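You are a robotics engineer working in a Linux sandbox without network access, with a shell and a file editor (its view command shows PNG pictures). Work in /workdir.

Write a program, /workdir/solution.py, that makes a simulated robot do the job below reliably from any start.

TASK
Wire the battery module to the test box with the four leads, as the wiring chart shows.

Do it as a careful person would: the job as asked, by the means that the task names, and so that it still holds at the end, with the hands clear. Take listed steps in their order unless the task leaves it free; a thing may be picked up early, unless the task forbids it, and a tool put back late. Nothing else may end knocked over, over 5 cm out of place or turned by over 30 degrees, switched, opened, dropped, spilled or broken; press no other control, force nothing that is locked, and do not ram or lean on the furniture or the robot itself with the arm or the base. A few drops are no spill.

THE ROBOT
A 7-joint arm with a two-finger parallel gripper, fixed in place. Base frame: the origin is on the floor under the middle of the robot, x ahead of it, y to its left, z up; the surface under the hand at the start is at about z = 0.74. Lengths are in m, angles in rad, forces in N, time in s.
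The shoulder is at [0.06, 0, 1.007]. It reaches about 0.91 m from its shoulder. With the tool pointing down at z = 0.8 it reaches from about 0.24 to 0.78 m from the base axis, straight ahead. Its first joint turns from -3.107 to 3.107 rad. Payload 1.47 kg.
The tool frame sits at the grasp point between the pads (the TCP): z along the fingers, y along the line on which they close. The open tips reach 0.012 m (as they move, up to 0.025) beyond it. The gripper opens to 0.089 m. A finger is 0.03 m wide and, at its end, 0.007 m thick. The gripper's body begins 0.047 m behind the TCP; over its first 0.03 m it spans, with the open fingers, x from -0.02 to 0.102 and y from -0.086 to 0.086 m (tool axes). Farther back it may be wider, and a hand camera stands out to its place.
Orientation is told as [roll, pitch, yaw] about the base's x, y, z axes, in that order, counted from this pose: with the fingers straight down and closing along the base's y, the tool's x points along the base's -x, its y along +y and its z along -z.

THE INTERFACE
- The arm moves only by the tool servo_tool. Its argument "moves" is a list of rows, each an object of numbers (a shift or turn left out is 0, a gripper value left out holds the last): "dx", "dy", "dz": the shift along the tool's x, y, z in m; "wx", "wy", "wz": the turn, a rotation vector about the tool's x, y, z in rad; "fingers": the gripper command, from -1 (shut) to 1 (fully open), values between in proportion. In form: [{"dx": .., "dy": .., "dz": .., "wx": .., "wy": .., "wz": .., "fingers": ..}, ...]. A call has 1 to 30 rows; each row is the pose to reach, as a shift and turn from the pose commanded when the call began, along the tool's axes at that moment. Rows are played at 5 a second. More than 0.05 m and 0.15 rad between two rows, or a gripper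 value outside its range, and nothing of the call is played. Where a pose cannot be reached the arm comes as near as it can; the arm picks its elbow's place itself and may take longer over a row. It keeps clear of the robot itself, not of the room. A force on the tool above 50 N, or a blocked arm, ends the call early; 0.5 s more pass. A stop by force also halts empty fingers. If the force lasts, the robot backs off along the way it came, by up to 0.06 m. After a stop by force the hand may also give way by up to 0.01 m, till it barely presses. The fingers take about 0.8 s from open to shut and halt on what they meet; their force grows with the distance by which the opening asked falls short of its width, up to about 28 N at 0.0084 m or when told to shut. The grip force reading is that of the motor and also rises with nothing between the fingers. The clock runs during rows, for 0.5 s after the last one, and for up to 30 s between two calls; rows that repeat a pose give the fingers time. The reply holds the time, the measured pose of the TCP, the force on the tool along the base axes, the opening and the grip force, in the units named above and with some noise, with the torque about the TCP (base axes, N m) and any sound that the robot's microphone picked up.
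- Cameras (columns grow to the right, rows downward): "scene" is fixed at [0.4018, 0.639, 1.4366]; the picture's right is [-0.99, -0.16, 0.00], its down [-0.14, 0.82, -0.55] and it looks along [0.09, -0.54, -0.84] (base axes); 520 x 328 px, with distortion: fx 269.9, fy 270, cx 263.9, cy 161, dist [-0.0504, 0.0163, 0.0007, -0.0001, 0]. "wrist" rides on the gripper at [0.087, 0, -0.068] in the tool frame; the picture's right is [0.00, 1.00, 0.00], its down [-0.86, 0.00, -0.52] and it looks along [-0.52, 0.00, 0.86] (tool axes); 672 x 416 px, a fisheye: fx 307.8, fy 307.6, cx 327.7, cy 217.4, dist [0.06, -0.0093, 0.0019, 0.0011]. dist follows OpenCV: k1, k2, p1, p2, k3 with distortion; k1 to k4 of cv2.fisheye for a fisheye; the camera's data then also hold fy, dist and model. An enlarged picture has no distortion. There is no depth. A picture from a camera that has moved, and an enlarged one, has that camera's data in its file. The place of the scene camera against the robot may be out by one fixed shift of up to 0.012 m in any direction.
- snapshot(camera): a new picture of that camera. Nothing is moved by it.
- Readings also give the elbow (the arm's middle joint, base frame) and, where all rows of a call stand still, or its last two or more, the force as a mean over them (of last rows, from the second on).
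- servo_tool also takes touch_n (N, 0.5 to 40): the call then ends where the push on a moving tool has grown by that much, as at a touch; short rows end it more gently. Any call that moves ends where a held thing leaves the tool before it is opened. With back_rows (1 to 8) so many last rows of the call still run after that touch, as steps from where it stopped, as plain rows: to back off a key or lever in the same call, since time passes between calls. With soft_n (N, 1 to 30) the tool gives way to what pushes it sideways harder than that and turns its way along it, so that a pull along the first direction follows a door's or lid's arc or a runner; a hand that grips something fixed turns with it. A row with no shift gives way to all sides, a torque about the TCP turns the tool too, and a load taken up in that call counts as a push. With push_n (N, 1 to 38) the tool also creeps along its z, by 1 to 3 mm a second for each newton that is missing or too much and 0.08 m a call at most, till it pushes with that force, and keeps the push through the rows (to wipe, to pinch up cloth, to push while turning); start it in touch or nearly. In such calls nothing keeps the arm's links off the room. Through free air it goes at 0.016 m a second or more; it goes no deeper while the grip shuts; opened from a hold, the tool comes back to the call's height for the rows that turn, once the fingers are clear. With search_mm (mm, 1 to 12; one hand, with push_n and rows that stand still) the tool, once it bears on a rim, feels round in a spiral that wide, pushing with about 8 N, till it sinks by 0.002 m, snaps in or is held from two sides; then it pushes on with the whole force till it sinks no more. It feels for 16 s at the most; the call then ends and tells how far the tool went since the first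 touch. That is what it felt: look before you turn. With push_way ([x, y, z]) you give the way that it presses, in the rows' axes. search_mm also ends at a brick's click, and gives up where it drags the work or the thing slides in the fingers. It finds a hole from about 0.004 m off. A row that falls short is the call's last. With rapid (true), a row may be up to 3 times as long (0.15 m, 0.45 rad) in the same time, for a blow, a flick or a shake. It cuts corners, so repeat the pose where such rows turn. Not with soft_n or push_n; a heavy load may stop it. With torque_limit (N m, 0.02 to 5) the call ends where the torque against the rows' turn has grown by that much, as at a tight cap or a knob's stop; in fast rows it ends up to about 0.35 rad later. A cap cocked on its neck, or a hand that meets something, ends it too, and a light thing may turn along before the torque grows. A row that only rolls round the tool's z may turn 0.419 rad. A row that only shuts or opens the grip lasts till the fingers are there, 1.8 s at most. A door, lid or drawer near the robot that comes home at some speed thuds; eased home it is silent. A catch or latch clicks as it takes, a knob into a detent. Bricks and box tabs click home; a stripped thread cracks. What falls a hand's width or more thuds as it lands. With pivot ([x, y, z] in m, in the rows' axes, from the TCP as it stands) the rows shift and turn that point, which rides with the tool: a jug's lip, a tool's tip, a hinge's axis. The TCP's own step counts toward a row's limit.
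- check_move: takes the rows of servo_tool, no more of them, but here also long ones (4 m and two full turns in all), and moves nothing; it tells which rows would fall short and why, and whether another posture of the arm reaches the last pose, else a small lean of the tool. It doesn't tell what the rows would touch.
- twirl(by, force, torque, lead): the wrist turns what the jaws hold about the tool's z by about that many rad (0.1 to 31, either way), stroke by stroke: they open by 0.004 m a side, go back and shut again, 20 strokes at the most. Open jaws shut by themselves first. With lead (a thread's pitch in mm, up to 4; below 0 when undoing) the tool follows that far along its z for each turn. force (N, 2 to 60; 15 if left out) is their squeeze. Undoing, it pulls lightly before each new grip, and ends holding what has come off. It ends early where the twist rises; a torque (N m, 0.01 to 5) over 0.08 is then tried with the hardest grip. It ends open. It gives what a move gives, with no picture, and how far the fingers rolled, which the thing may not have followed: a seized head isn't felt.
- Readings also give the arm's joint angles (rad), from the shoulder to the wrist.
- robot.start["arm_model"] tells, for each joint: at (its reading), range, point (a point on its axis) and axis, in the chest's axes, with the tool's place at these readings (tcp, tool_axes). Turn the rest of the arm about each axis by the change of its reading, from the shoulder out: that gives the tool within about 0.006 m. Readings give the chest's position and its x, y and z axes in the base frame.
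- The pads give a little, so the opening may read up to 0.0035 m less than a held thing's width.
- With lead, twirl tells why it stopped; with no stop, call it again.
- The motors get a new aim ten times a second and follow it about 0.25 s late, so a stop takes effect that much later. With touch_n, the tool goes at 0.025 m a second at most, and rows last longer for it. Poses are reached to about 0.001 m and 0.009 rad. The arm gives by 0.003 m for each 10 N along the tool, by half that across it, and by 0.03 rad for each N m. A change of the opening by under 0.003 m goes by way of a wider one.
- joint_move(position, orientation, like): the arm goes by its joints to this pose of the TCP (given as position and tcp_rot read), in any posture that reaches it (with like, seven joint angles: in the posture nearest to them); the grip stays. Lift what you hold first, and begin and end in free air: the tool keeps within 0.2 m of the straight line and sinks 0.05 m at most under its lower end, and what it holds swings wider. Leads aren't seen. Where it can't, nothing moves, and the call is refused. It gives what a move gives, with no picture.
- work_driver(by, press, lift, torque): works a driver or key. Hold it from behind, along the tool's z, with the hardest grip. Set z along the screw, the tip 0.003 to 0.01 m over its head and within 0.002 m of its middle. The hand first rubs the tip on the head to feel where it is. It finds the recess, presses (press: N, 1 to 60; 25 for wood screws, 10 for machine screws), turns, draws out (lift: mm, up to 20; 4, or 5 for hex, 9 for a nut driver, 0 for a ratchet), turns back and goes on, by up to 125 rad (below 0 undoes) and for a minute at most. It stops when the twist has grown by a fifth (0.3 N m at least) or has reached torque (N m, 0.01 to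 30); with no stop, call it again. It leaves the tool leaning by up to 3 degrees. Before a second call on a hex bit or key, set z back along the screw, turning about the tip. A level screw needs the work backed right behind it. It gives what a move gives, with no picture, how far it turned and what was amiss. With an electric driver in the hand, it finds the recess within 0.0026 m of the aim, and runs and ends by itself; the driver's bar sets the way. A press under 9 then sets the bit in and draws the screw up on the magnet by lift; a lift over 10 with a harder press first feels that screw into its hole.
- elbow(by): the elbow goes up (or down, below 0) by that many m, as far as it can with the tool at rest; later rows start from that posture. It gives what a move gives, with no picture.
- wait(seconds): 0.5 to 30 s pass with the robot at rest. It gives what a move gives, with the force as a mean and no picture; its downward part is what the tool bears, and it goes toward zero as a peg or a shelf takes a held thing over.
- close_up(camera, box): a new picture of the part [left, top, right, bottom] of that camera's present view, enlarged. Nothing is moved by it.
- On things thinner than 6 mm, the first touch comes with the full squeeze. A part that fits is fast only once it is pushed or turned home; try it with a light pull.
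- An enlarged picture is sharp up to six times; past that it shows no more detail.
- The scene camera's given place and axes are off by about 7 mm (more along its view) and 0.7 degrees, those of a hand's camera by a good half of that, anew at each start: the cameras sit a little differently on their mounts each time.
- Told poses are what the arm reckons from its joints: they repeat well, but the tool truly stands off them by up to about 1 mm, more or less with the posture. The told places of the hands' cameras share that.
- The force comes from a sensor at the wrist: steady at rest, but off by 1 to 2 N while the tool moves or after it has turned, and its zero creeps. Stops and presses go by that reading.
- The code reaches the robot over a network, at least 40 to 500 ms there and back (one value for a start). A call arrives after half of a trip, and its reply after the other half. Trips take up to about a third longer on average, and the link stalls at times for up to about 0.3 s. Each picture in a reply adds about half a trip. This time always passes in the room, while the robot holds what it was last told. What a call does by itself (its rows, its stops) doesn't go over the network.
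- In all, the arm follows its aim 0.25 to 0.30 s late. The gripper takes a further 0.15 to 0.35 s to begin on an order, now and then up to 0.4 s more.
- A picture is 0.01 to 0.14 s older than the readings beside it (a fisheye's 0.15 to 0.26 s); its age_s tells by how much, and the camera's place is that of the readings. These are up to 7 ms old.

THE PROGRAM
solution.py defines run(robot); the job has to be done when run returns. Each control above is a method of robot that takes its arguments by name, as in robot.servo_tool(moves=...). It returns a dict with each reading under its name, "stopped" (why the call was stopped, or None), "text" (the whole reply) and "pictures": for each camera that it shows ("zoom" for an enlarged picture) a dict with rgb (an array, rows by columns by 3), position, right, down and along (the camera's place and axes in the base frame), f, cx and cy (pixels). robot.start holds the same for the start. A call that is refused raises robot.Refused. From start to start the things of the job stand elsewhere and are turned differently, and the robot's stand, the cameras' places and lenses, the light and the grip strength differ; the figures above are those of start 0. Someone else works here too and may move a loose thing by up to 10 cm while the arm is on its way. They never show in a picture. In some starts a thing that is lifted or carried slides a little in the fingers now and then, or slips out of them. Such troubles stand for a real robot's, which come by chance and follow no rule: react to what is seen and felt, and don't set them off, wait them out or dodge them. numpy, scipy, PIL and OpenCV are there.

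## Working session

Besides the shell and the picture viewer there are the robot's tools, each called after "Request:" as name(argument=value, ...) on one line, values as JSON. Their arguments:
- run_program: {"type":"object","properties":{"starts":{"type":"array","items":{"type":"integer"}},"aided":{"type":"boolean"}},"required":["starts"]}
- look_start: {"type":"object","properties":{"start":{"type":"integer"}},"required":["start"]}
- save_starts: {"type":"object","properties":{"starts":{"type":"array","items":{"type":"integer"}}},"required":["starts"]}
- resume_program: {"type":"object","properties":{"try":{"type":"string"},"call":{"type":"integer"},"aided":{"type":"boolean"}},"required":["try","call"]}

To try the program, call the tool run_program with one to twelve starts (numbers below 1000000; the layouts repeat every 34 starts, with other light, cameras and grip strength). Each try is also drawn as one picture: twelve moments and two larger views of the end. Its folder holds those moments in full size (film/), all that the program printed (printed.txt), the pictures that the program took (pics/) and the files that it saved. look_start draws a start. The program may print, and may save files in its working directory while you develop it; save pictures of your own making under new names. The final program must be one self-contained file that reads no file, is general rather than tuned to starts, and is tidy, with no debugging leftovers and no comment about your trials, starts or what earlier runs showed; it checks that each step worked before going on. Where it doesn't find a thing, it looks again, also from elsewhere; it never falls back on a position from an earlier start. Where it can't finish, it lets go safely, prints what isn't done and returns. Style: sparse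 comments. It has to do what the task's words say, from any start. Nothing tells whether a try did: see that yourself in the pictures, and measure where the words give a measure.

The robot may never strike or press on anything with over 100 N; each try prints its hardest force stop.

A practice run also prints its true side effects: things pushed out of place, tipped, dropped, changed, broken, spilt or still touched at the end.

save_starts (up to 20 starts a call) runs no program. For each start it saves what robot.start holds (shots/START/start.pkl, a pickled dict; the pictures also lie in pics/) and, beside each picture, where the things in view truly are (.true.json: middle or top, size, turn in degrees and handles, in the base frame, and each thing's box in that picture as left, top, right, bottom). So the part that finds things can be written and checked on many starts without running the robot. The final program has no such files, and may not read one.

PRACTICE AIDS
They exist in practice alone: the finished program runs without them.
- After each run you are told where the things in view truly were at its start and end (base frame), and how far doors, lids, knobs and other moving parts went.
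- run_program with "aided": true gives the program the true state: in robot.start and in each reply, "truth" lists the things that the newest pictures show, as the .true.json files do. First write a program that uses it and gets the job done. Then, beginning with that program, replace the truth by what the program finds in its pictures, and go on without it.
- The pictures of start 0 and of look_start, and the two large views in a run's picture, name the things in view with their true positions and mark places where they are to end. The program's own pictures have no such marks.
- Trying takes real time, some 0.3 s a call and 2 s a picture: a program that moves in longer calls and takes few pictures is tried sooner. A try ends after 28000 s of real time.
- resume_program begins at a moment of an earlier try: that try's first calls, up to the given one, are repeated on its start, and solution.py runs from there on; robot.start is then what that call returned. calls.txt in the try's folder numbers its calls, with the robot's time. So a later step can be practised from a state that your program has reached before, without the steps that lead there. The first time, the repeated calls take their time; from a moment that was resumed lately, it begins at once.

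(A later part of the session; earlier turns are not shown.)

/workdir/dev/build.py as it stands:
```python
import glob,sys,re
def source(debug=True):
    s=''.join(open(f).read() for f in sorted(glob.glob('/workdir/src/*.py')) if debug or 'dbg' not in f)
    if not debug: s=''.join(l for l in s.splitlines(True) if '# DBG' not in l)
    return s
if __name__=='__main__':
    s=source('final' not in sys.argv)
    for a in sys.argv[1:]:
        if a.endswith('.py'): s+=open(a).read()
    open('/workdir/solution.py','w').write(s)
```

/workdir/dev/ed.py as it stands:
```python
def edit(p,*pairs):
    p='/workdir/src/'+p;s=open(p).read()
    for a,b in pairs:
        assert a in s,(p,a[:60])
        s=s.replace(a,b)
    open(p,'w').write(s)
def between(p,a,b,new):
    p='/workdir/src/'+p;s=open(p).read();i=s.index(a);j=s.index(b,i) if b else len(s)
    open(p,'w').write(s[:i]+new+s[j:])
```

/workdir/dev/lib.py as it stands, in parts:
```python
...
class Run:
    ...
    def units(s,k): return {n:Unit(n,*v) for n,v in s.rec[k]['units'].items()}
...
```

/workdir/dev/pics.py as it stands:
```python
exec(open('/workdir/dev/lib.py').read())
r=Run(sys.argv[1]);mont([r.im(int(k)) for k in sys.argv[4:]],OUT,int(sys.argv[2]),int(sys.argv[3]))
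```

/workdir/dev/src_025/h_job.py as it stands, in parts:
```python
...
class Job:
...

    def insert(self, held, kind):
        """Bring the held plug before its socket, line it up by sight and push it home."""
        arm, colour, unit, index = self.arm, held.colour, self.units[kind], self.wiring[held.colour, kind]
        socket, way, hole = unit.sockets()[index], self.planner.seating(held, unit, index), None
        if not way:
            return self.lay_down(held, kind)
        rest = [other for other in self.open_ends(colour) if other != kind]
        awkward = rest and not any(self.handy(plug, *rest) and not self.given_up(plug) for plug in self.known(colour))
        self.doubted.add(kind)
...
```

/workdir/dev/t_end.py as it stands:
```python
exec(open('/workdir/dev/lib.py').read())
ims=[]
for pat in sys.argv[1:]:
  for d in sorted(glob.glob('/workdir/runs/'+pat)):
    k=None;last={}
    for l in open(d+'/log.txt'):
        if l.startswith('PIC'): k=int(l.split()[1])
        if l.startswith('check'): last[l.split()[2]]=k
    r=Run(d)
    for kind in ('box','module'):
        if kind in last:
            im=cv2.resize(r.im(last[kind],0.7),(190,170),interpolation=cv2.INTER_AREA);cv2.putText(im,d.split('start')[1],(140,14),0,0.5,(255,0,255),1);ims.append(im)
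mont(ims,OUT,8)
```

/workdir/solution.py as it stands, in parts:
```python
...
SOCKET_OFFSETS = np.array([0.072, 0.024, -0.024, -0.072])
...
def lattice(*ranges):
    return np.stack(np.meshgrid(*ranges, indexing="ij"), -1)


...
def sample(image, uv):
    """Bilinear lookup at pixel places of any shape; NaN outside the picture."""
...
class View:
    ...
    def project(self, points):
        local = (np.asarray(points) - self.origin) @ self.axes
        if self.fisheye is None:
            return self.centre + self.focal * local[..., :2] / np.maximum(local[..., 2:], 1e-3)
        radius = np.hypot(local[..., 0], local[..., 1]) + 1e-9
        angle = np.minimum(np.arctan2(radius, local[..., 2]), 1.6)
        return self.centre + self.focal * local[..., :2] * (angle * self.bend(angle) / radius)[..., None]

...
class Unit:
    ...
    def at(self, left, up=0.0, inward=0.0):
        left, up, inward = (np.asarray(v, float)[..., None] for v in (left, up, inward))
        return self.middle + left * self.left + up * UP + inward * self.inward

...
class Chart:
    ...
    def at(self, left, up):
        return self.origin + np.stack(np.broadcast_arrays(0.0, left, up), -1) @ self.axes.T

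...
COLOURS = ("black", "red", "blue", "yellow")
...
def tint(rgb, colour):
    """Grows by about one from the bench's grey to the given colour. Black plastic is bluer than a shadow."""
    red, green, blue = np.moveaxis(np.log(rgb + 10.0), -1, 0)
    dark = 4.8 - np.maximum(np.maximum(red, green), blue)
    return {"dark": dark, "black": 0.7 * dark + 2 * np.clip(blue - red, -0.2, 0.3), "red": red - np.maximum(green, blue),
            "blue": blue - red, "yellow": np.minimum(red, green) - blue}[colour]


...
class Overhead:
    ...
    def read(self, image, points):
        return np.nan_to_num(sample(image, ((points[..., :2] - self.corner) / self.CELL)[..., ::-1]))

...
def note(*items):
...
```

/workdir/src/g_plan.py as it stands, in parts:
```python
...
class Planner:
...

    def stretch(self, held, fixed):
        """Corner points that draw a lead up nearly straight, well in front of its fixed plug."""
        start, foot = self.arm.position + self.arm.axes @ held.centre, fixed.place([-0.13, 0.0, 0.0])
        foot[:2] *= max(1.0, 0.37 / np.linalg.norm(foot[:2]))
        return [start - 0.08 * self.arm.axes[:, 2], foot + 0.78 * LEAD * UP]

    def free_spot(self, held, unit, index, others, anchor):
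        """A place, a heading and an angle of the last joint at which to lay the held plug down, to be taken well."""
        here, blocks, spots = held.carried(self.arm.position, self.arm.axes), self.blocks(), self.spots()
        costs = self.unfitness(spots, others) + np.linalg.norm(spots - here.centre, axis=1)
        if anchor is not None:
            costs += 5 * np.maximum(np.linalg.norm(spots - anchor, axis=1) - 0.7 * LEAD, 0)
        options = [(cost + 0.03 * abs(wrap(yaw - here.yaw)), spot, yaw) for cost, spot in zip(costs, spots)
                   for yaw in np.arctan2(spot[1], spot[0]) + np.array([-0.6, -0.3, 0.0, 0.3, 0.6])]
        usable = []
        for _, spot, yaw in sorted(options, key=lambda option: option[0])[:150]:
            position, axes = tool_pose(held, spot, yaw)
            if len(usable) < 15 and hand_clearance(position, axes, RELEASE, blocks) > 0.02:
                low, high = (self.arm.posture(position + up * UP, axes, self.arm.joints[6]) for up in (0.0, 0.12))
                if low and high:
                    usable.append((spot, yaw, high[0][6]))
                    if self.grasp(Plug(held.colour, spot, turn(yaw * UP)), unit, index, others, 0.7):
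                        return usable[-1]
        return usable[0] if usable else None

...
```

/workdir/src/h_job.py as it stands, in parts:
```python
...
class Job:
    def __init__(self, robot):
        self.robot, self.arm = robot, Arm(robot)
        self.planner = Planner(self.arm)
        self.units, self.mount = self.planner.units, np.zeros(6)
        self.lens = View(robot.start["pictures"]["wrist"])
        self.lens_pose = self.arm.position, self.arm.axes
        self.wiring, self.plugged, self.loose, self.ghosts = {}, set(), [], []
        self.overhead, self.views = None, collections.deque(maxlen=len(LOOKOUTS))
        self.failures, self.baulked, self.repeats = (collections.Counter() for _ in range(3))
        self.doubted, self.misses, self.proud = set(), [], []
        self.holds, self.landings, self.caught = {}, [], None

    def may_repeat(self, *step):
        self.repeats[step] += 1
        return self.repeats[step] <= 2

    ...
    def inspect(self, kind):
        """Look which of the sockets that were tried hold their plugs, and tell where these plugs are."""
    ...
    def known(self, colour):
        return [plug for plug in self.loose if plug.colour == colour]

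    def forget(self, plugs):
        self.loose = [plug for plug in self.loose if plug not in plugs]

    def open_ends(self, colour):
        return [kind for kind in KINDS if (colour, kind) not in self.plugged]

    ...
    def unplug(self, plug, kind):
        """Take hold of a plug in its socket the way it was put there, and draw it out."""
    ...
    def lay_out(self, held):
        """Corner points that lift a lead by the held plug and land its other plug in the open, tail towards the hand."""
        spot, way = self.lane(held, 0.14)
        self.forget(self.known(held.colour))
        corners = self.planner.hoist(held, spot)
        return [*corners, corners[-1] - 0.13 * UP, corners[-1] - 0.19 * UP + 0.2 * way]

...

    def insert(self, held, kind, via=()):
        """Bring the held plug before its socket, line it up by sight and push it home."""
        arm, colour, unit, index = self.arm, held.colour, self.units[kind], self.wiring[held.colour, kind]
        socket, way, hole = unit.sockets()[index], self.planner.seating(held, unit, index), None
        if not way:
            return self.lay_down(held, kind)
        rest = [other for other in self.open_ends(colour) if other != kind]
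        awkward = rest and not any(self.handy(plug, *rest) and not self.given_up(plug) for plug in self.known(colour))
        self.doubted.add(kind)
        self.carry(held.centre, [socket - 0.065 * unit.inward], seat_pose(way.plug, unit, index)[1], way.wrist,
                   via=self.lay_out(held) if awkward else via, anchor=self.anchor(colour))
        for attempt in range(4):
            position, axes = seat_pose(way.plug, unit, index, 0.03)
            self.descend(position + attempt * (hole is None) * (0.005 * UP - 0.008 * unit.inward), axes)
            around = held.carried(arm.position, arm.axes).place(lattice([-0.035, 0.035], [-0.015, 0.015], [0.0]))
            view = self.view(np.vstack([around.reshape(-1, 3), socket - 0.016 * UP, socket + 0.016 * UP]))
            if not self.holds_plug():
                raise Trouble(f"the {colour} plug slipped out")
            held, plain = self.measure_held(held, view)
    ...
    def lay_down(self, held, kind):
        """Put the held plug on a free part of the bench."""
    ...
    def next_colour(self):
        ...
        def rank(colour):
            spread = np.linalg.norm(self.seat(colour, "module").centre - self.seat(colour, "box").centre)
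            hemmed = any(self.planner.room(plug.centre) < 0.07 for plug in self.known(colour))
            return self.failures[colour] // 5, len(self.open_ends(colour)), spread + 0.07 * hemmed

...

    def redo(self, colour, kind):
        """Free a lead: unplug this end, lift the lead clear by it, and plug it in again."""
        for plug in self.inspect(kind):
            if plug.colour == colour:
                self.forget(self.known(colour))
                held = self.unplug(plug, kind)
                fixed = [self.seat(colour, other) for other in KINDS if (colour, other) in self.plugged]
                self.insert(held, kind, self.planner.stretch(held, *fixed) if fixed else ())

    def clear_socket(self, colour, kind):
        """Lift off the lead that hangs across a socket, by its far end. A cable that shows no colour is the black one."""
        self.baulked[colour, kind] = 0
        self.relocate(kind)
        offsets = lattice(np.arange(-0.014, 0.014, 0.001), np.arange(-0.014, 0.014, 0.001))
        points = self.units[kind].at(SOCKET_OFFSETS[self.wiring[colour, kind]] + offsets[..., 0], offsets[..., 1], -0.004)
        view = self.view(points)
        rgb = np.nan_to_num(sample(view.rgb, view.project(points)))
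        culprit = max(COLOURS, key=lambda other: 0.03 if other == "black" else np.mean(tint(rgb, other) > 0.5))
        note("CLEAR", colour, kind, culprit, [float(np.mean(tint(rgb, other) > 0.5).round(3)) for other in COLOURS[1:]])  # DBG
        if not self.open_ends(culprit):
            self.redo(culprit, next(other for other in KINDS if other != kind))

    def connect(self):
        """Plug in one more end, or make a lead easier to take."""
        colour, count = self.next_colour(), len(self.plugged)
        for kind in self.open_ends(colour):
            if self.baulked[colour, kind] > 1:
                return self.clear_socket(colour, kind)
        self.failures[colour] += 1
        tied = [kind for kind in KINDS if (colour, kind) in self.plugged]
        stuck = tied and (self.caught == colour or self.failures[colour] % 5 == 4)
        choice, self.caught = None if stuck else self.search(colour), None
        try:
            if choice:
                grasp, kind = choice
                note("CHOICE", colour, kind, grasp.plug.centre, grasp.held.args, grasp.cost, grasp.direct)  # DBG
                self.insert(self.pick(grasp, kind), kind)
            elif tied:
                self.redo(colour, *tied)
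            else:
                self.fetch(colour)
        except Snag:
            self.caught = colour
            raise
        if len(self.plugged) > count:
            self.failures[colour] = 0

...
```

Request:
resume_program(try="025_start306", call=281)

```text
start 306: the program ran to its end; ended at 1283 s after 133 calls; force stops 0; side effects: none; picture: runs/027_start306/film.png
truly, at the start (base frame, m): red test lead middle [0.418, 0.479, 0.742]; red test plug middle [0.566, 0.436, 0.746], turned -114.0 degrees; red test plug middle [0.547, 0.396, 0.746], turned -114.0 degrees; black test lead middle [0.356, 0.24, 0.742]; black test plug middle [0.467, 0.345, 0.746], turned -55.0 degrees; black test plug middle [0.492, 0.309, 0.746], turned -55.0 degrees; yellow test lead middle [0.54, -0.266, 0.742]; yellow test plug middle [0.684, -0.224, 0.746], turned -120.0 degrees; yellow test plug middle [0.661, -0.262, 0.746], turned -120.0 degrees; blue test lead middle [0.541, -0.442, 0.742]; blue test plug middle [0.686, -0.392, 0.746], turned -79.0 degrees; blue test plug middle [0.694, -0.435, 0.746], turned -79.0 degrees; test box middle [0.527, -0.125, 0.798], turned -104.0 degrees
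truly, at the end (base frame, m): red test lead middle [0.345, 0.087, 0.758]; red test plug middle [0.469, -0.036, 0.785], turned -104.0 degrees; red test plug middle [0.461, 0.19, 0.785], turned -102.0 degrees; black test lead middle [0.33, 0.005, 0.759]; black test plug middle [0.439, 0.097, 0.785], turned -102.0 degrees; black test plug middle [0.457, -0.082, 0.785], turned -105.0 degrees; yellow test lead middle [0.387, 0.062, 0.775]; yellow test plug middle [0.471, 0.237, 0.785], turned -102.0 degrees; yellow test plug middle [0.443, -0.128, 0.785], turned -106.0 degrees; blue test lead middle [0.432, -0.036, 0.803]; blue test plug middle [0.433, -0.175, 0.785], turned -104.0 degrees; blue test plug middle [0.45, 0.144, 0.785], turned -102.0 degrees; battery module middle [0.531, 0.15, 0.784], turned -103.0 degrees; test box middle [0.527, -0.125, 0.798], turned -104.0 degrees
All four leads are plugged in as the chart shows.
```

```bash
cd /workdir; grep -v "^  \.\|^clock" runs/027_start306/log.txt | cut -c1-170; python3 dev/t_end.py '027*'; K=$(grep -B1 "^check\|^CLEAR" runs/027_start306/log.txt | grep PIC | cut -d' ' -f2 | tr '\n' ' '); echo $K; python3 dev/pics.py 027_start306 4 300 $K
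```

```text
PIC 0
PIC 1
PIC 2
panel module [0. 0. 0.] 0.9786
PIC 3
check black module [0.0009 0.0002 -0.0001] 0.7816 False
check red module [0.0002 0.0004 0.0004] 0.9884 False
check blue module [0.0005 0.0006 0.0001] 0.9419 False
check yellow module [0.0006 0.0008 0.] 0.9884 False
PIC 4
panel box [-0.0005 -0.0005 0.] 0.9452
PIC 5
check black box [0.0007 0.0009 -0.0001] 0.7412 False
check red box [0.0003 0.0005 0.0001] 0.8721 False
check blue box [0.0003 0.0008 0.0001] 0.7674 False
check yellow box [-0.0029 0.0007 -0.0005] 1 True
UNPLUG yellow box
lay (array([0.3749739, 0.3507924, 0.7465   ]), np.float64(0.7520919121662712), np.float64(2.95))
PIC 6
scan
PIC 7
panel box [-0.0005 -0.0005 0.] 0.9492
PIC 8
check black box [0.0007 0.0008 -0.] 0.7558 False
check red box [0.0005 0.0004 0.] 0.8721 False
check blue box [0.0005 0.0005 -0.0001] 0.8588 False
check yellow box [0. 0. 0.] 0 True
PIC 9
panel box [-0.0005 -0.0005 0.] 0.9489
PIC 10
CLEAR yellow box blue [0.0, 0.245, 0.0]
PIC 11
panel module [0. -0.0005 0.] 0.9792
PIC 12
check black module [0.0009 0.0001 -0.0002] 0.7356 False
check red module [0.0001 0.0003 0.0004] 0.9765 False
check blue module [0.0004 0.0004 0.0001] 0.9655 False
check yellow module [0.0003 0.0006 0.0001] 0.9767 False
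UNPLUG blue module
PIC 13
held blue [-0.0097 -0. 0.0237] 0.0128 change [-0.0007 -0.0005 -0.0004 -0.0431 -0.0045 -0.0026] 0.7683 [0.77]
hole [-0. -0.0001 -0.0006] tip [0. 0. 0.]
in [0.0048 0.0002 -0.0002] False
pushed 18 {} [0.0001 0.0002 -0.0003] True
PIC 14
scan yellow[0.375 0.35 ] 75 t4.6 q0.98;
CHOICE yellow box [0.3754 0.3504 0.7466] (0.0, 0.18, 0.0, 0.008, 0.024, 0.0) 0.006301 True
PIC 15
scan yellow[0.376 0.346] 75 t3.6 q0.82;
grasp [0.3758 0.3463 0.7529] 74.69 free 0.761 [-0.3479 -0.0386 0.9367] 0.8272 ((0.0, 0.08, 0.0, 0.008, 0.024, 0.0), 0.20000000298023224, True)
PIC 16
held yellow [-0.0093 0. 0.0185] 0.0144 change [-0.0001 0.0008 -0.0014 -0.3597 -0.1934 0.0246] 0.7848 [0.78]
PIC 17
held yellow [-0.0086 0.0008 0.0196] 0.0144 change [0.0003 -0.0004 0. -0.3111 -0.0149 0.0001] 0.7195 [0.72, 0.7, 0.75, 0.72, 0.62]
hole [-0. -0.0002 0.0001] tip [0. 0. 0.]
in [0.0171 -0.0001 0.0009] False
pushed 18 {'search_mm': 5} [0.0106 0.002 0.0052] False
PIC 18
held yellow [-0.0089 0.0005 0.0197] 0.0128 change [0.0011 -0.0008 0.0016 -0.0317 -0.6207 -0.0605] 0.9659 [0.97]
lay (array([0.3749739, 0.3507924, 0.7465   ]), np.float64(0.45209191216627126), np.float64(2.95))
PIC 19
scan yellow[0.379 0.351] 58 t4.4 q0.92;
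PIC 20
panel box [0. -0.0005 0.] 0.9484
PIC 21
check black box [0.0008 0.0009 0.0001] 0.7907 False
check red box [0.0005 0.0004 0.0001] 0.8837 False
check blue box [0.0004 0.0007 0.] 0.7558 False
check yellow box [0. 0. 0.] 0 True
CHOICE yellow box [0.3785 0.351 0.7468] (0.0, 0.18, 0.0, 0.008, 0.024, 0.0) 0.0006916 True
PIC 22
scan yellow[0.379 0.352] 55 t4.6 q0.97;
grasp [0.3785 0.3517 0.752] 55 free 0.7503 [-0.364 -0.2851 0.8867] 0.9747 ((0.0, 0.08, 0.0, 0.008, 0.024, 0.0), 0.24, True)
PIC 23
held yellow [-0.0075 -0. 0.018] 0.0144 change [0. 0.0004 0.0009 -0.4241 -0.115 0.0265] 0.8462 [0.85]
hole [-0. 0.0002 0.0008] tip [0. 0. 0.]
in [0.0128 -0.0001 -0.0002] False
pushed 18 {'search_mm': 5} [0.0035 -0.0019 -0.0023] False
pushed 22 {} [-0.0019 -0.0016 0.0002] True
PIC 24
panel box [-0.001 0. -0.01] 0.7329
PIC 25
check black box [0.0006 0.0014 -0.0001] 0.9186 False
check red box [0.0004 0.001 0.0001] 0.9767 False
check blue box [0.0001 0.0011 -0.] 0.8161 False
check yellow box [-0.0014 0.0017 -0.0004] 1 False
PIC 26
panel module [0. 0. 0.] 0.981
PIC 27
check black module [0.0008 0.0004 -0.0002] 0.686 False
check red module [0. 0.0004 0.0004] 0.9651 False
check blue module [0.0004 0.0005 0.0001] 0.954 False
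check yellow module [0.0002 0.0003 -0.] 1 False
3 5 8 10 12 21 25 27
```

View /workdir/dev/img/o.png

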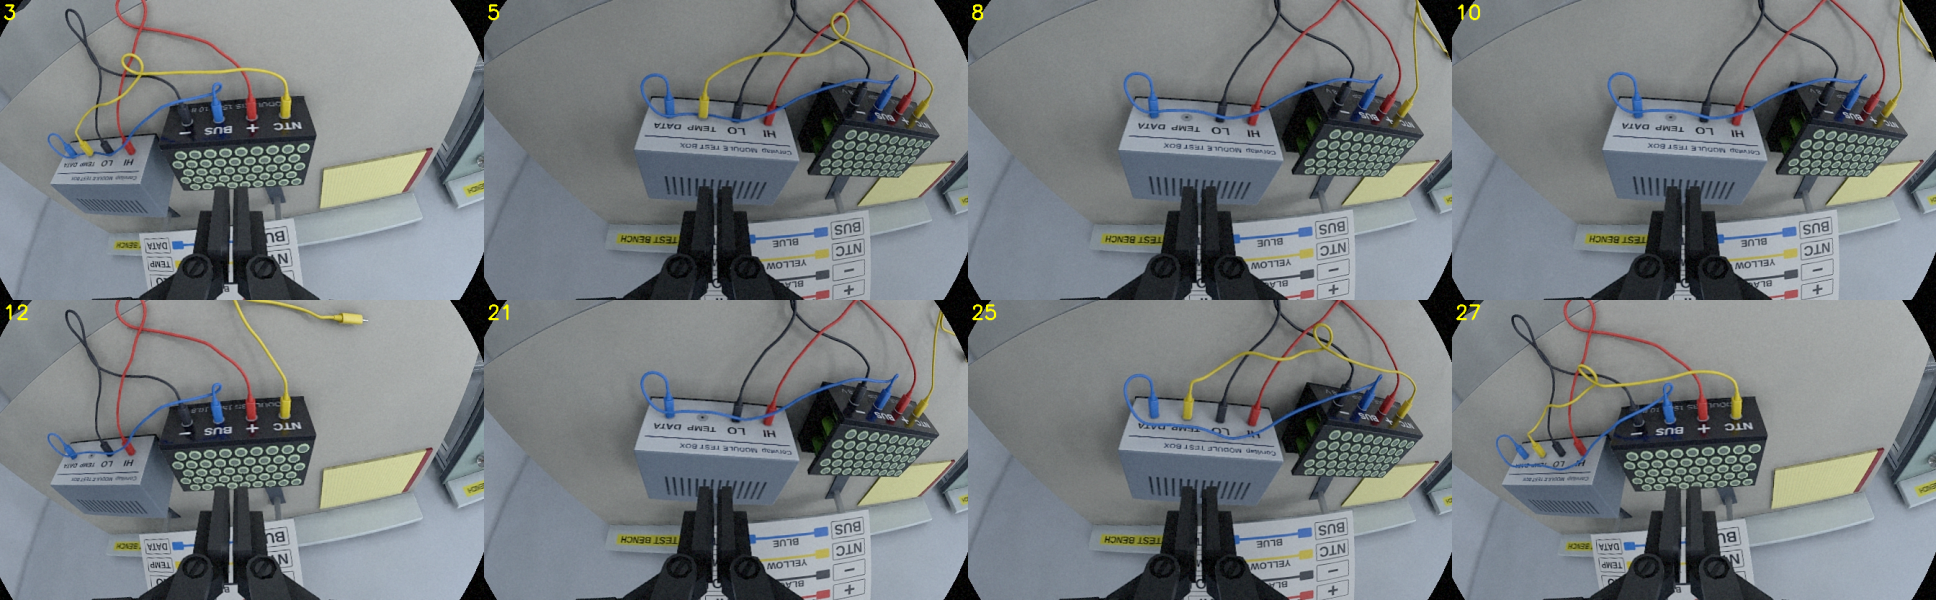

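```bash
cd /workdir; grep -c " pop" runs/027_start306/log.txt; cat > /tmp/e1.py <<'EOF'
exec(open('/workdir/dev/ed.py').read())
between('g_plan.py', '    def stretch(self', '    def free_spot(self', '')
between('h_job.py', '    def redo(self', '    def connect(self', '''    def redo(self, colour, kind):
        """Free a half-connected lead: unplug it, lift it clear by that end, and plug it in again."""
        for plug in self.inspect(kind):
            if plug.colour == colour:
                self.forget(self.known(colour))
                self.insert(self.unplug(plug, kind), kind)

    def clear_socket(self, colour, kind):
        """Set aside the lead that hangs across a socket. A cable that shows no colour is taken for the black one."""
        self.baulked[colour, kind] = 0
        plugs, offsets = self.inspect(kind), np.arange(-0.014, 0.014, 0.001)
        left, up = np.moveaxis(lattice(offsets, offsets), -1, 0)
        points = self.units[kind].at(SOCKET_OFFSETS[self.wiring[colour, kind]] + left, up, -0.004)
        view = self.view(points)
        rgb = np.nan_to_num(sample(view.rgb, view.project(points)))
        culprit = max(COLOURS, key=lambda other: 0.03 if other == "black" else np.mean(tint(rgb, other) > 0.5))
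        note("CLEAR", colour, kind, culprit, [float(np.mean(tint(rgb, other) > 0.5).round(3)) for other in COLOURS[1:]])  # DBG
        for plug in plugs:
            if plug.colour == culprit and self.may_repeat("clear", colour, kind):
                self.set_aside = culprit
                self.lay_down(self.unplug(plug, kind), kind)

''')
edit('h_job.py', ('def insert(self, held, kind, via=()):', 'def insert(self, held, kind):'),
 ('via=self.lay_out(held) if awkward else via,', 'via=self.lay_out(held) if awkward else (),'),
 ('self.holds, self.landings, self.caught = {}, [], None', 'self.holds, self.landings, self.caught, self.set_aside = {}, [], None, None'),
 ('len(self.open_ends(colour)), spread + 0.07 * hemmed', 'len(self.open_ends(colour)), colour == self.set_aside, spread + 0.07 * hemmed'))
EOF
python3 /tmp/e1.py; rm -rf dev/src_028; cp -r src dev/src_028; python3 dev/build.py final; python3 - <<'EOF'
import ast,re,collections,tokenize,builtins
s=open('/workdir/solution.py').read();t=ast.parse(s)
print(len(s.splitlines()),'lines; longest',max(map(len,s.splitlines())))
names=collections.Counter(re.findall(r'[A-Za-z_]\w*',s))
print('used once:',[n for n in {x.name for x in ast.walk(t) if isinstance(x,(ast.FunctionDef,ast.ClassDef))}|{x.id for x in ast.walk(t) if isinstance(x,ast.Name) and isinstance(x.ctx,ast.Store)}|{x.attr for x in ast.walk(t) if isinstance(x,ast.Attribute) and isinstance(x.ctx,ast.Store)}|{(a.asname or a.name) for x in ast.walk(t) if isinstance(x,(ast.Import,ast.ImportFrom)) for a in x.names} if names[n]<2])
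for f in ast.walk(t):
    if isinstance(f,ast.FunctionDef):
        st={x.id for x in ast.walk(f) if isinstance(x,ast.Name) and isinstance(x.ctx,ast.Store)}|{a.arg for a in f.args.args};ld={x.id for x in ast.walk(f) if isinstance(x,ast.Name) and isinstance(x.ctx,ast.Load)}
        if st-ld-{'_','self'}: print('unused in',f.name,st-ld-{'_','self'})
ns={};exec(s,ns)
bound={x.id for x in ast.walk(t) if isinstance(x,ast.Name) and isinstance(x.ctx,ast.Store)}|{x.arg for x in ast.walk(t) if isinstance(x,ast.arg)}|{x.name for x in ast.walk(t) if isinstance(x,(ast.FunctionDef,ast.ExceptHandler))}
print('undefined:',{x.id for x in ast.walk(t) if isinstance(x,ast.Name)}-bound-set(ns)-set(dir(builtins)))
print(*[k.string for k in tokenize.generate_tokens(open('/workdir/solution.py').readline) if k.type==tokenize.COMMENT],sep='\n')
print(re.findall(r'.*(?:DBG|note\(|open\(|truth|pickle|print\().*',s))
EOF
sed -n 1,30p solution.py; tail -22 solution.py
```

```text
2
1840 lines; longest 152
used once: []
undefined: set()
# Both units have the same footprint and socket row; offsets run left to right as the robot sees them.
# How far a plug's shifts and turns may stray from a guess.
# Glare washes out colours and shadows alike.
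# The hand's way to a socket: how far short of it, how far above it, and the room needed there.
# Where the camera looks down from: ahead of and left of the chart, height, then the tool's yaw and lean.
# A glossy plug can lose its colour from close by, but not its outline.
['    def is_open(self, joints, target):', '            if len(stops) == 2 or all(self.planner.is_open(a, b) for a, b in zip(way, way[1:])):', '        print("All four leads are plugged in as the chart shows.")', '        print(f"Not done: {\', \'.join(missing) or \'the final check\'}. Last trouble: {last}.")']
"""Wire the battery module to the test box with the four leads, as the chart shows."""
import collections
import contextlib
import copy
import functools
import itertools

import cv2
import numpy as np
from scipy import ndimage
from scipy.optimize import least_squares
from scipy.sparse.csgraph import shortest_path
from scipy.spatial.transform import Rotation

UP = np.array([0.0, 0.0, 1.0])
BENCH_Z = 0.74

# Both units have the same footprint and socket row; offsets run left to right as the robot sees them.
UNIT_WIDTH, UNIT_DEPTH = 0.22, 0.13
UNIT_HEIGHT = {"module": 0.088, "box": 0.115}
SOCKET_OFFSETS = np.array([0.072, 0.024, -0.024, -0.072])
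SOCKET_HEIGHT, DISC_RADIUS = 0.045, 0.0087


def heading(yaw):
    return np.array([np.cos(yaw), np.sin(yaw), 0.0])


def wrap(angle):
    return (angle + np.pi) % (2 * np.pi) - np.pi
        if len(self.plugged) < 8:
            self.connect()
        return False


def run(robot):
    job, done, last = Job(robot), False, None
    mishaps = (Trouble, robot.Refused, ValueError, IndexError, cv2.error)
    for _ in range(ROUNDS):
        try:
            if done := job.step():
                break
        except mishaps as mishap:
            last = mishap
            with contextlib.suppress(*mishaps):
                job.put_away()
    if done and not job.proud:
        print("All four leads are plugged in as the chart shows.")
    else:
        missing = [f"{colour} lead at the {kind}" for colour in COLOURS for kind in KINDS
                   if (colour, kind) not in job.plugged or (colour, kind) in job.proud]
        print(f"Not done: {', '.join(missing) or 'the final check'}. Last trouble: {last}.")
```

```bash
cd /workdir; python3 dev/build.py final; sed -n '/^def find_disc/,/^def find_hole/p;/^class Unit/,/^def find_disc/p' solution.py | head -120; sed -n '/^class Chart/,/^COLOURS = /p' solution.py | grep -v "^$" | head -115
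```

```text
class Unit:
    """The module or the test box, placed by the middle of its socket row and the way into its panel."""

    def __init__(self, kind, middle, yaw):
        self.kind, self.middle, self.yaw = kind, np.array(middle, float), float(yaw)
        self.face = None

    @property
    def inward(self):
        return heading(self.yaw)

    @property
    def left(self):
        return heading(self.yaw + np.pi / 2)

    def at(self, left, up=0.0, inward=0.0):
        left, up, inward = (np.asarray(v, float)[..., None] for v in (left, up, inward))
        return self.middle + left * self.left + up * UP + inward * self.inward

    def sockets(self):
        return self.at(SOCKET_OFFSETS)

    def block(self):
        height = UNIT_HEIGHT[self.kind]
        return Block(self.at(0.0, height / 2 - SOCKET_HEIGHT, UNIT_DEPTH / 2), turn(self.yaw * UP),
                     np.array([UNIT_DEPTH, UNIT_WIDTH, height]) / 2 + 0.001)


def find_units(view, chart):
    """Rows of four ringed holes: light rings on a dark panel are the module; dark on light, or lost in glare, the box."""
    spot = cv2.GaussianBlur(view.log, (0, 0), 2.2) - cv2.GaussianBlur(view.log, (0, 0), 0.9)
    rows, cols = np.nonzero((spot == ndimage.maximum_filter(spot, 3)) & (spot > 0.01))
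    near = np.stack(np.meshgrid([-1, 0, 1], [-1, 0, 1]), -1).reshape(-1, 2) + np.c_[cols, rows][:, None]
    weight = np.nan_to_num(np.maximum(sample(spot, near) - 0.5 * spot[rows, cols][:, None], 0)) + 1e-9
    uv = (near * weight[..., None]).sum(1) / weight.sum(1)[:, None]
    holes = view.meet(uv, (BENCH_Z + SOCKET_HEIGHT) * UP, UP)
    keep = (chart.bench_margin(holes) > 0.03) & (holes[:, 0] < chart.origin[0] - 0.1)
    holes = holes[keep][np.argsort(-spot[rows, cols][keep])[:700]]
    span = holes[:, None] - holes[None]
    length = np.linalg.norm(span, axis=-1)
    first, last = np.nonzero((np.abs(length - np.ptp(SOCKET_OFFSETS)) < 0.009) & (span[..., 1] > 0.4 * length))
    if not len(first):
        return {}
    left = span[first, last] / length[first, last][:, None]
    centres = holes[first][:, None] - span[first, last][:, None] * np.linspace(0, 1, 4)[:, None]
    angle = np.arange(8) * np.pi / 4
    ring = (left[:, None] * np.cos(angle)[:, None] + UP * np.sin(angle)[:, None])[:, None]
    hole = sample(view.log, view.project(centres))
    disc, outside = (sample(view.log, view.project(centres[:, :, None] + r * ring)) for r in (0.0058, 0.0122))
    disc, outside = np.sort(disc), np.sort(outside)
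    depth = disc[..., 1] - hole
    glare = (np.minimum(disc[..., 1], outside[..., 1]) > np.log(230.0)) * depth / 6
    contrast = {"module": (disc[..., 1] - outside[..., -2]) / 3, "box": np.maximum(outside[..., 1] - disc[..., -2], glare)}
    found = {}
    for kind, step in contrast.items():
        marks = np.nan_to_num(np.minimum(step, depth), nan=-1.0)
        score = (marks.min(1) + marks.mean(1)) / 2
        best = np.argmax(score)
        if marks[best].min() > 0.02 and score[best] > {"module": 0.24, "box": 0.06}[kind]:
            found[kind] = Unit(kind, centres[best].mean(0), np.arctan2(-left[best, 0], left[best, 1]))
    return found


def find_disc(view, unit, index, reach=0.004):
def find_disc(view, unit, index, reach=0.004):
    """The pixel of a socket's middle, from the rim of its ring, or None."""
    sign = 1.0 if unit.kind == "box" else -1.0
    angle = np.linspace(0, 2 * np.pi, 72, endpoint=False)
    way = np.c_[np.cos(angle), np.sin(angle)]
    radii = DISC_RADIUS + np.arange(-0.0024, 0.00241, 0.0001)
    grey = cv2.GaussianBlur(view.rgb.mean(2), (0, 0), 0.8)

    def look(image, places):
        return sample(image, view.project(unit.at(places[..., 0], places[..., 1])))

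    steps = np.arange(-reach, reach + 1e-6, 0.0007)
    tries = np.stack(np.meshgrid(steps, steps), -1).reshape(-1, 1, 2) + [SOCKET_OFFSETS[index], 0.0]
    inner, outer = (look(view.log, tries + way[::3] * (DISC_RADIUS + d)) for d in (-0.0014, 0.0014))
    centre = tries[np.argmax(np.nan_to_num(np.clip(sign * (outer - inner), -0.2, 0.2)).mean(1)), 0]
    for _ in range(2):
        slope = np.nan_to_num(sign * np.diff(look(grey, centre + way[:, None] * radii[:, None]), axis=1))
        peak = ndimage.uniform_filter1d(slope, 3, axis=1).max(1, keepdims=True)
        weight = np.maximum(slope - 0.5 * peak, 0) + 1e-9
        rim = (weight * (radii[1:] + radii[:-1]) / 2).sum(1) / weight.sum(1)
        basis = np.c_[way, np.ones(len(way))]
        good = peak[:, 0] > 0.4 * np.percentile(peak, 75)
        for limit in (0.0008, 0.0004, 0.0003):
            if good.sum() < 40:
                return None
            fit = np.linalg.lstsq(basis[good], rim[good], rcond=None)[0]
            good = np.abs(basis @ fit - rim) < limit
        centre = centre + fit[:2]
    if good.sum() < 45 or abs(fit[2] - DISC_RADIUS) > 0.0014:
        return None
    return view.project(unit.at(*centre))


def adjust(units, sightings, mount, free_mount):
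    """Fit the units' places, and the camera's mount if asked, to (view, kind, socket, pixel) sightings."""
    start = np.concatenate([mount] + [[*unit.middle, unit.yaw] for unit in units])
    loose = np.array([0.003, 0.003, 0.007] + [0.006] * 3) * (1.0 if free_mount else 1e-4)

    def misfit(values):
        for k, unit in enumerate(units):
            unit.middle, unit.yaw = values[6 + 4 * k:9 + 4 * k].copy(), values[9 + 4 * k]
        places = {unit.kind: unit.sockets() for unit in units}
        for view in {s[0] for s in sightings}:
            view.remount(values[:6])
        errors = [np.cross(view.rays(pixel), places[kind][k] - view.origin) / 0.0008 for view, kind, k, pixel in sightings]
        heights = [np.arcsinh((unit.middle[2] - BENCH_Z - SOCKET_HEIGHT) / 0.001) for unit in units]
        return np.concatenate(errors + [heights, (values[:6] - (0 if free_mount else mount)) / loose])

    values = least_squares(misfit, start, x_scale=0.001, max_nfev=40).x
    return values[:6], 0.0008 * np.sqrt(np.mean(misfit(values)[:3 * len(sightings)] ** 2))


def find_hole(view, unit, index):
class Chart:
    """The wiring chart on its stand, placed by the middle of its lowest row. The stand is part of the bench."""
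    SLOPE = 0.49
    ROWS = 0.051 * np.arange(4)
    BAR_END, WORD = 0.084, 0.152
    def __init__(self, x, y, yaw, rise=0.0):
        self.origin, self.level = np.array([x, y, BENCH_Z + 0.1325 + rise]), turn(yaw * UP)
        self.axes = self.level @ turn([0.0, self.SLOPE, 0.0])
    def at(self, left, up):
        return self.origin + np.stack(np.broadcast_arrays(0.0, left, up), -1) @ self.axes.T
    def on_bench(self, ahead, left, height=0.0):
        return self.origin * [1, 1, 0] + np.stack(np.broadcast_arrays(ahead, left, BENCH_Z + height), -1) @ self.level.T
    def bench_margin(self, points):
        """How far points lie inside the bench top's edges."""
        local = (points - self.on_bench(-0.13, 0.0)) @ self.level
        return np.min([0.337, 0.62] - np.abs(local[..., :2]), axis=-1)
    def blocks(self):
        feet = [Block(self.on_bench(0.04, y, 0.006), self.level, [0.078, 0.023, 0.008]) for y in (-0.17, 0.17)]
        posts = [Block(self.on_bench(0.04, y, 0.09), self.level, [0.03, 0.012, 0.09]) for y in (-0.17, 0.17)]
        return [Block(self.at(0.0, 0.112) + 0.006 * self.axes[:, 0], self.axes, [0.01, 0.213, 0.152])] + feet + posts
def find_chart(view):
    """The chart's place from its four drawn leads, each darker than the paper around it, or None."""
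    ink = cv2.GaussianBlur(np.log(view.rgb.min(2) + 6.0), (0, 0), 0.7)
    ink[view.free == 0] = np.nan
    marks = [(0, 0), (0.01, 0.005), (-0.01, -0.005), (0.01, -0.005), (-0.01, 0.005)]
    paper = [(0, 0.017), (0, -0.017), (0.021, 0), (-0.024, -0.011), (-0.06, -0.011)]
    model = Chart(0.0, 0.0, 0.0)
    points = np.array([[model.at(side * (Chart.BAR_END + left), row + up) for left, up in marks + paper]
                       for row in Chart.ROWS for side in (1, -1)])
    best, score = np.array([0.85, 0.0, 0.0]), 0.0
    for span, step in (([0.3, 0.35, 0.0], [0.008, 0.006, 1.0]), ([0.016, 0.008, 0.15], [0.002, 0.002, 0.025])):
        tries = best + lattice(*(np.arange(-a, a + 1e-6, b) for a, b in zip(span, step))).reshape(-1, 3)
        placed = np.einsum("tij,mpj->tmpi", turn(tries[:, 2:] * UP), points) + (tries * [1, 1, 0])[:, None, None]
        shade = sample(ink, view.project(placed))
        bright, dark = shade[..., len(marks):], shade[..., :len(marks)]
        contrast = np.nan_to_num(bright.mean(-1) - dark.mean(-1) - bright.std(-1) - dark.std(-1))
        scores = np.clip(contrast, -0.5, 1.5).mean(1)
        best, score = tries[np.argmax(scores)], scores.max()
    return Chart(*best) if score > 0.5 else None
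def refine_chart(view, chart):
    """The chart's place from the middles of its drawn plugs in an enlarged picture, or None."""
    grid = lattice(np.arange(-0.026, 0.0261, 0.001), np.arange(-0.018, 0.0181, 0.001))
    marks, pixels = [], []
    for left, up in itertools.product((Chart.BAR_END, -Chart.BAR_END), Chart.ROWS):
        shade = sample(view.rgb.min(2), view.project(chart.at(left + grid[..., 0], up + grid[..., 1])))
        solid = ndimage.binary_opening(shade < np.mean(np.percentile(shade, [15, 85])), np.ones((12, 12)))
        if 450 < solid.sum() < 850:
            marks.append((left, up))
            pixels.append(view.project(chart.at(*(grid[solid].mean(0) + [left, up]))))
    if len(marks) < 6:
        return None
    fit = least_squares(lambda v: np.r_[(view.project(Chart(*v).at(*np.transpose(marks))) - pixels).ravel(), v[2] / 0.02],
                        [*chart.origin[:2], 0.0, 0.0], x_scale=0.01)
    return Chart(*fit.x)
def word_shape(patch):
    """The lettering in a patch, cut to its ink and brought to one size, with its slimness."""
    grey = patch.mean(2)
    if np.isnan(grey).any():
        return None
    ink = np.abs(grey - np.median(grey))
    ink = np.minimum(ink / np.percentile(ink, 98), 1.0)
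    pieces, _ = ndimage.label(ndimage.binary_opening(ink > 0.55, np.ones((1, 3))))
    rim = np.r_[0, pieces[0], pieces[-1], pieces[:, 0], pieces[:, -1]]
    rows, cols = np.nonzero(~np.isin(pieces, rim) & (np.bincount(pieces.ravel())[pieces] > 30))
    if not len(rows):
        return None
    cut = ink[rows.min():rows.max() + 1, cols.min():cols.max() + 1]
    shape = cv2.GaussianBlur(cv2.resize(cut, (48, 16), interpolation=cv2.INTER_AREA), (0, 0), 0.8)
    return shape, np.log(cut.shape[1] / cut.shape[0])
def panel_words(view, unit):
    grid = lattice(np.linspace(0.035, 0.011, 60), np.linspace(0.023, -0.023, 115))
    return [word_shape(sample(view.rgb, view.project(unit.at(left + grid[..., 1], grid[..., 0])))) for left in SOCKET_OFFSETS]
def read_chart(view, chart, labels):
    """For each lead's colour and each unit, the socket whose label matches the chart's word; None if unclear."""
    def patch(left, up, wide, high):
        grid = lattice(np.arange(high, -high, -0.0006), np.arange(wide, -wide, -0.0006))
        return sample(view.rgb, view.project(chart.at(left + grid[..., 1], up + grid[..., 0])))
    def best_order(costs, worst, lead):
        orders = sorted(itertools.permutations(range(4)), key=lambda order: costs[range(4), order].sum())
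        first, second = (costs[range(4), order].sum() for order in orders[:2])
        return orders[0] if first < worst and second - first > lead else None
    drawn = np.array([patch(Chart.BAR_END, row, 0.008, 0.004).mean((0, 1)) / patch(0.04, row - 0.014, 0.01, 0.004).mean((0, 1))
                      for row in Chart.ROWS])
    rows = best_order(-np.array([tint(150 * drawn, colour) for colour in COLOURS]), -2.0, 0.5)
    wiring = {}
    for kind, side in (("module", 1), ("box", -1)):
        words = [word_shape(patch(side * Chart.WORD, row, 0.042, 0.016)) for row in Chart.ROWS]
        if rows is None or any(word is None for word in words):
            return None
        order = best_order(np.array([[np.abs(a[0] - b[0]).mean() + 0.3 * abs(a[1] - b[1]) for b in labels[kind]]
                                     for a in words]), 0.8, 0.2)
        if order is None:
            return None
        wiring.update({(colour, kind): order[row] for colour, row in zip(COLOURS, rows)})
    return wiring
COLOURS = ("black", "red", "blue", "yellow")
```

```bash
cd /workdir && python3 dev/build.py final && wc -l solution.py && grep -c DBG solution.py; python3 -c "import ast;ast.parse(open('solution.py').read())"; diff -rq src dev/src_028
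```

```text
1840 solution.py
0
```

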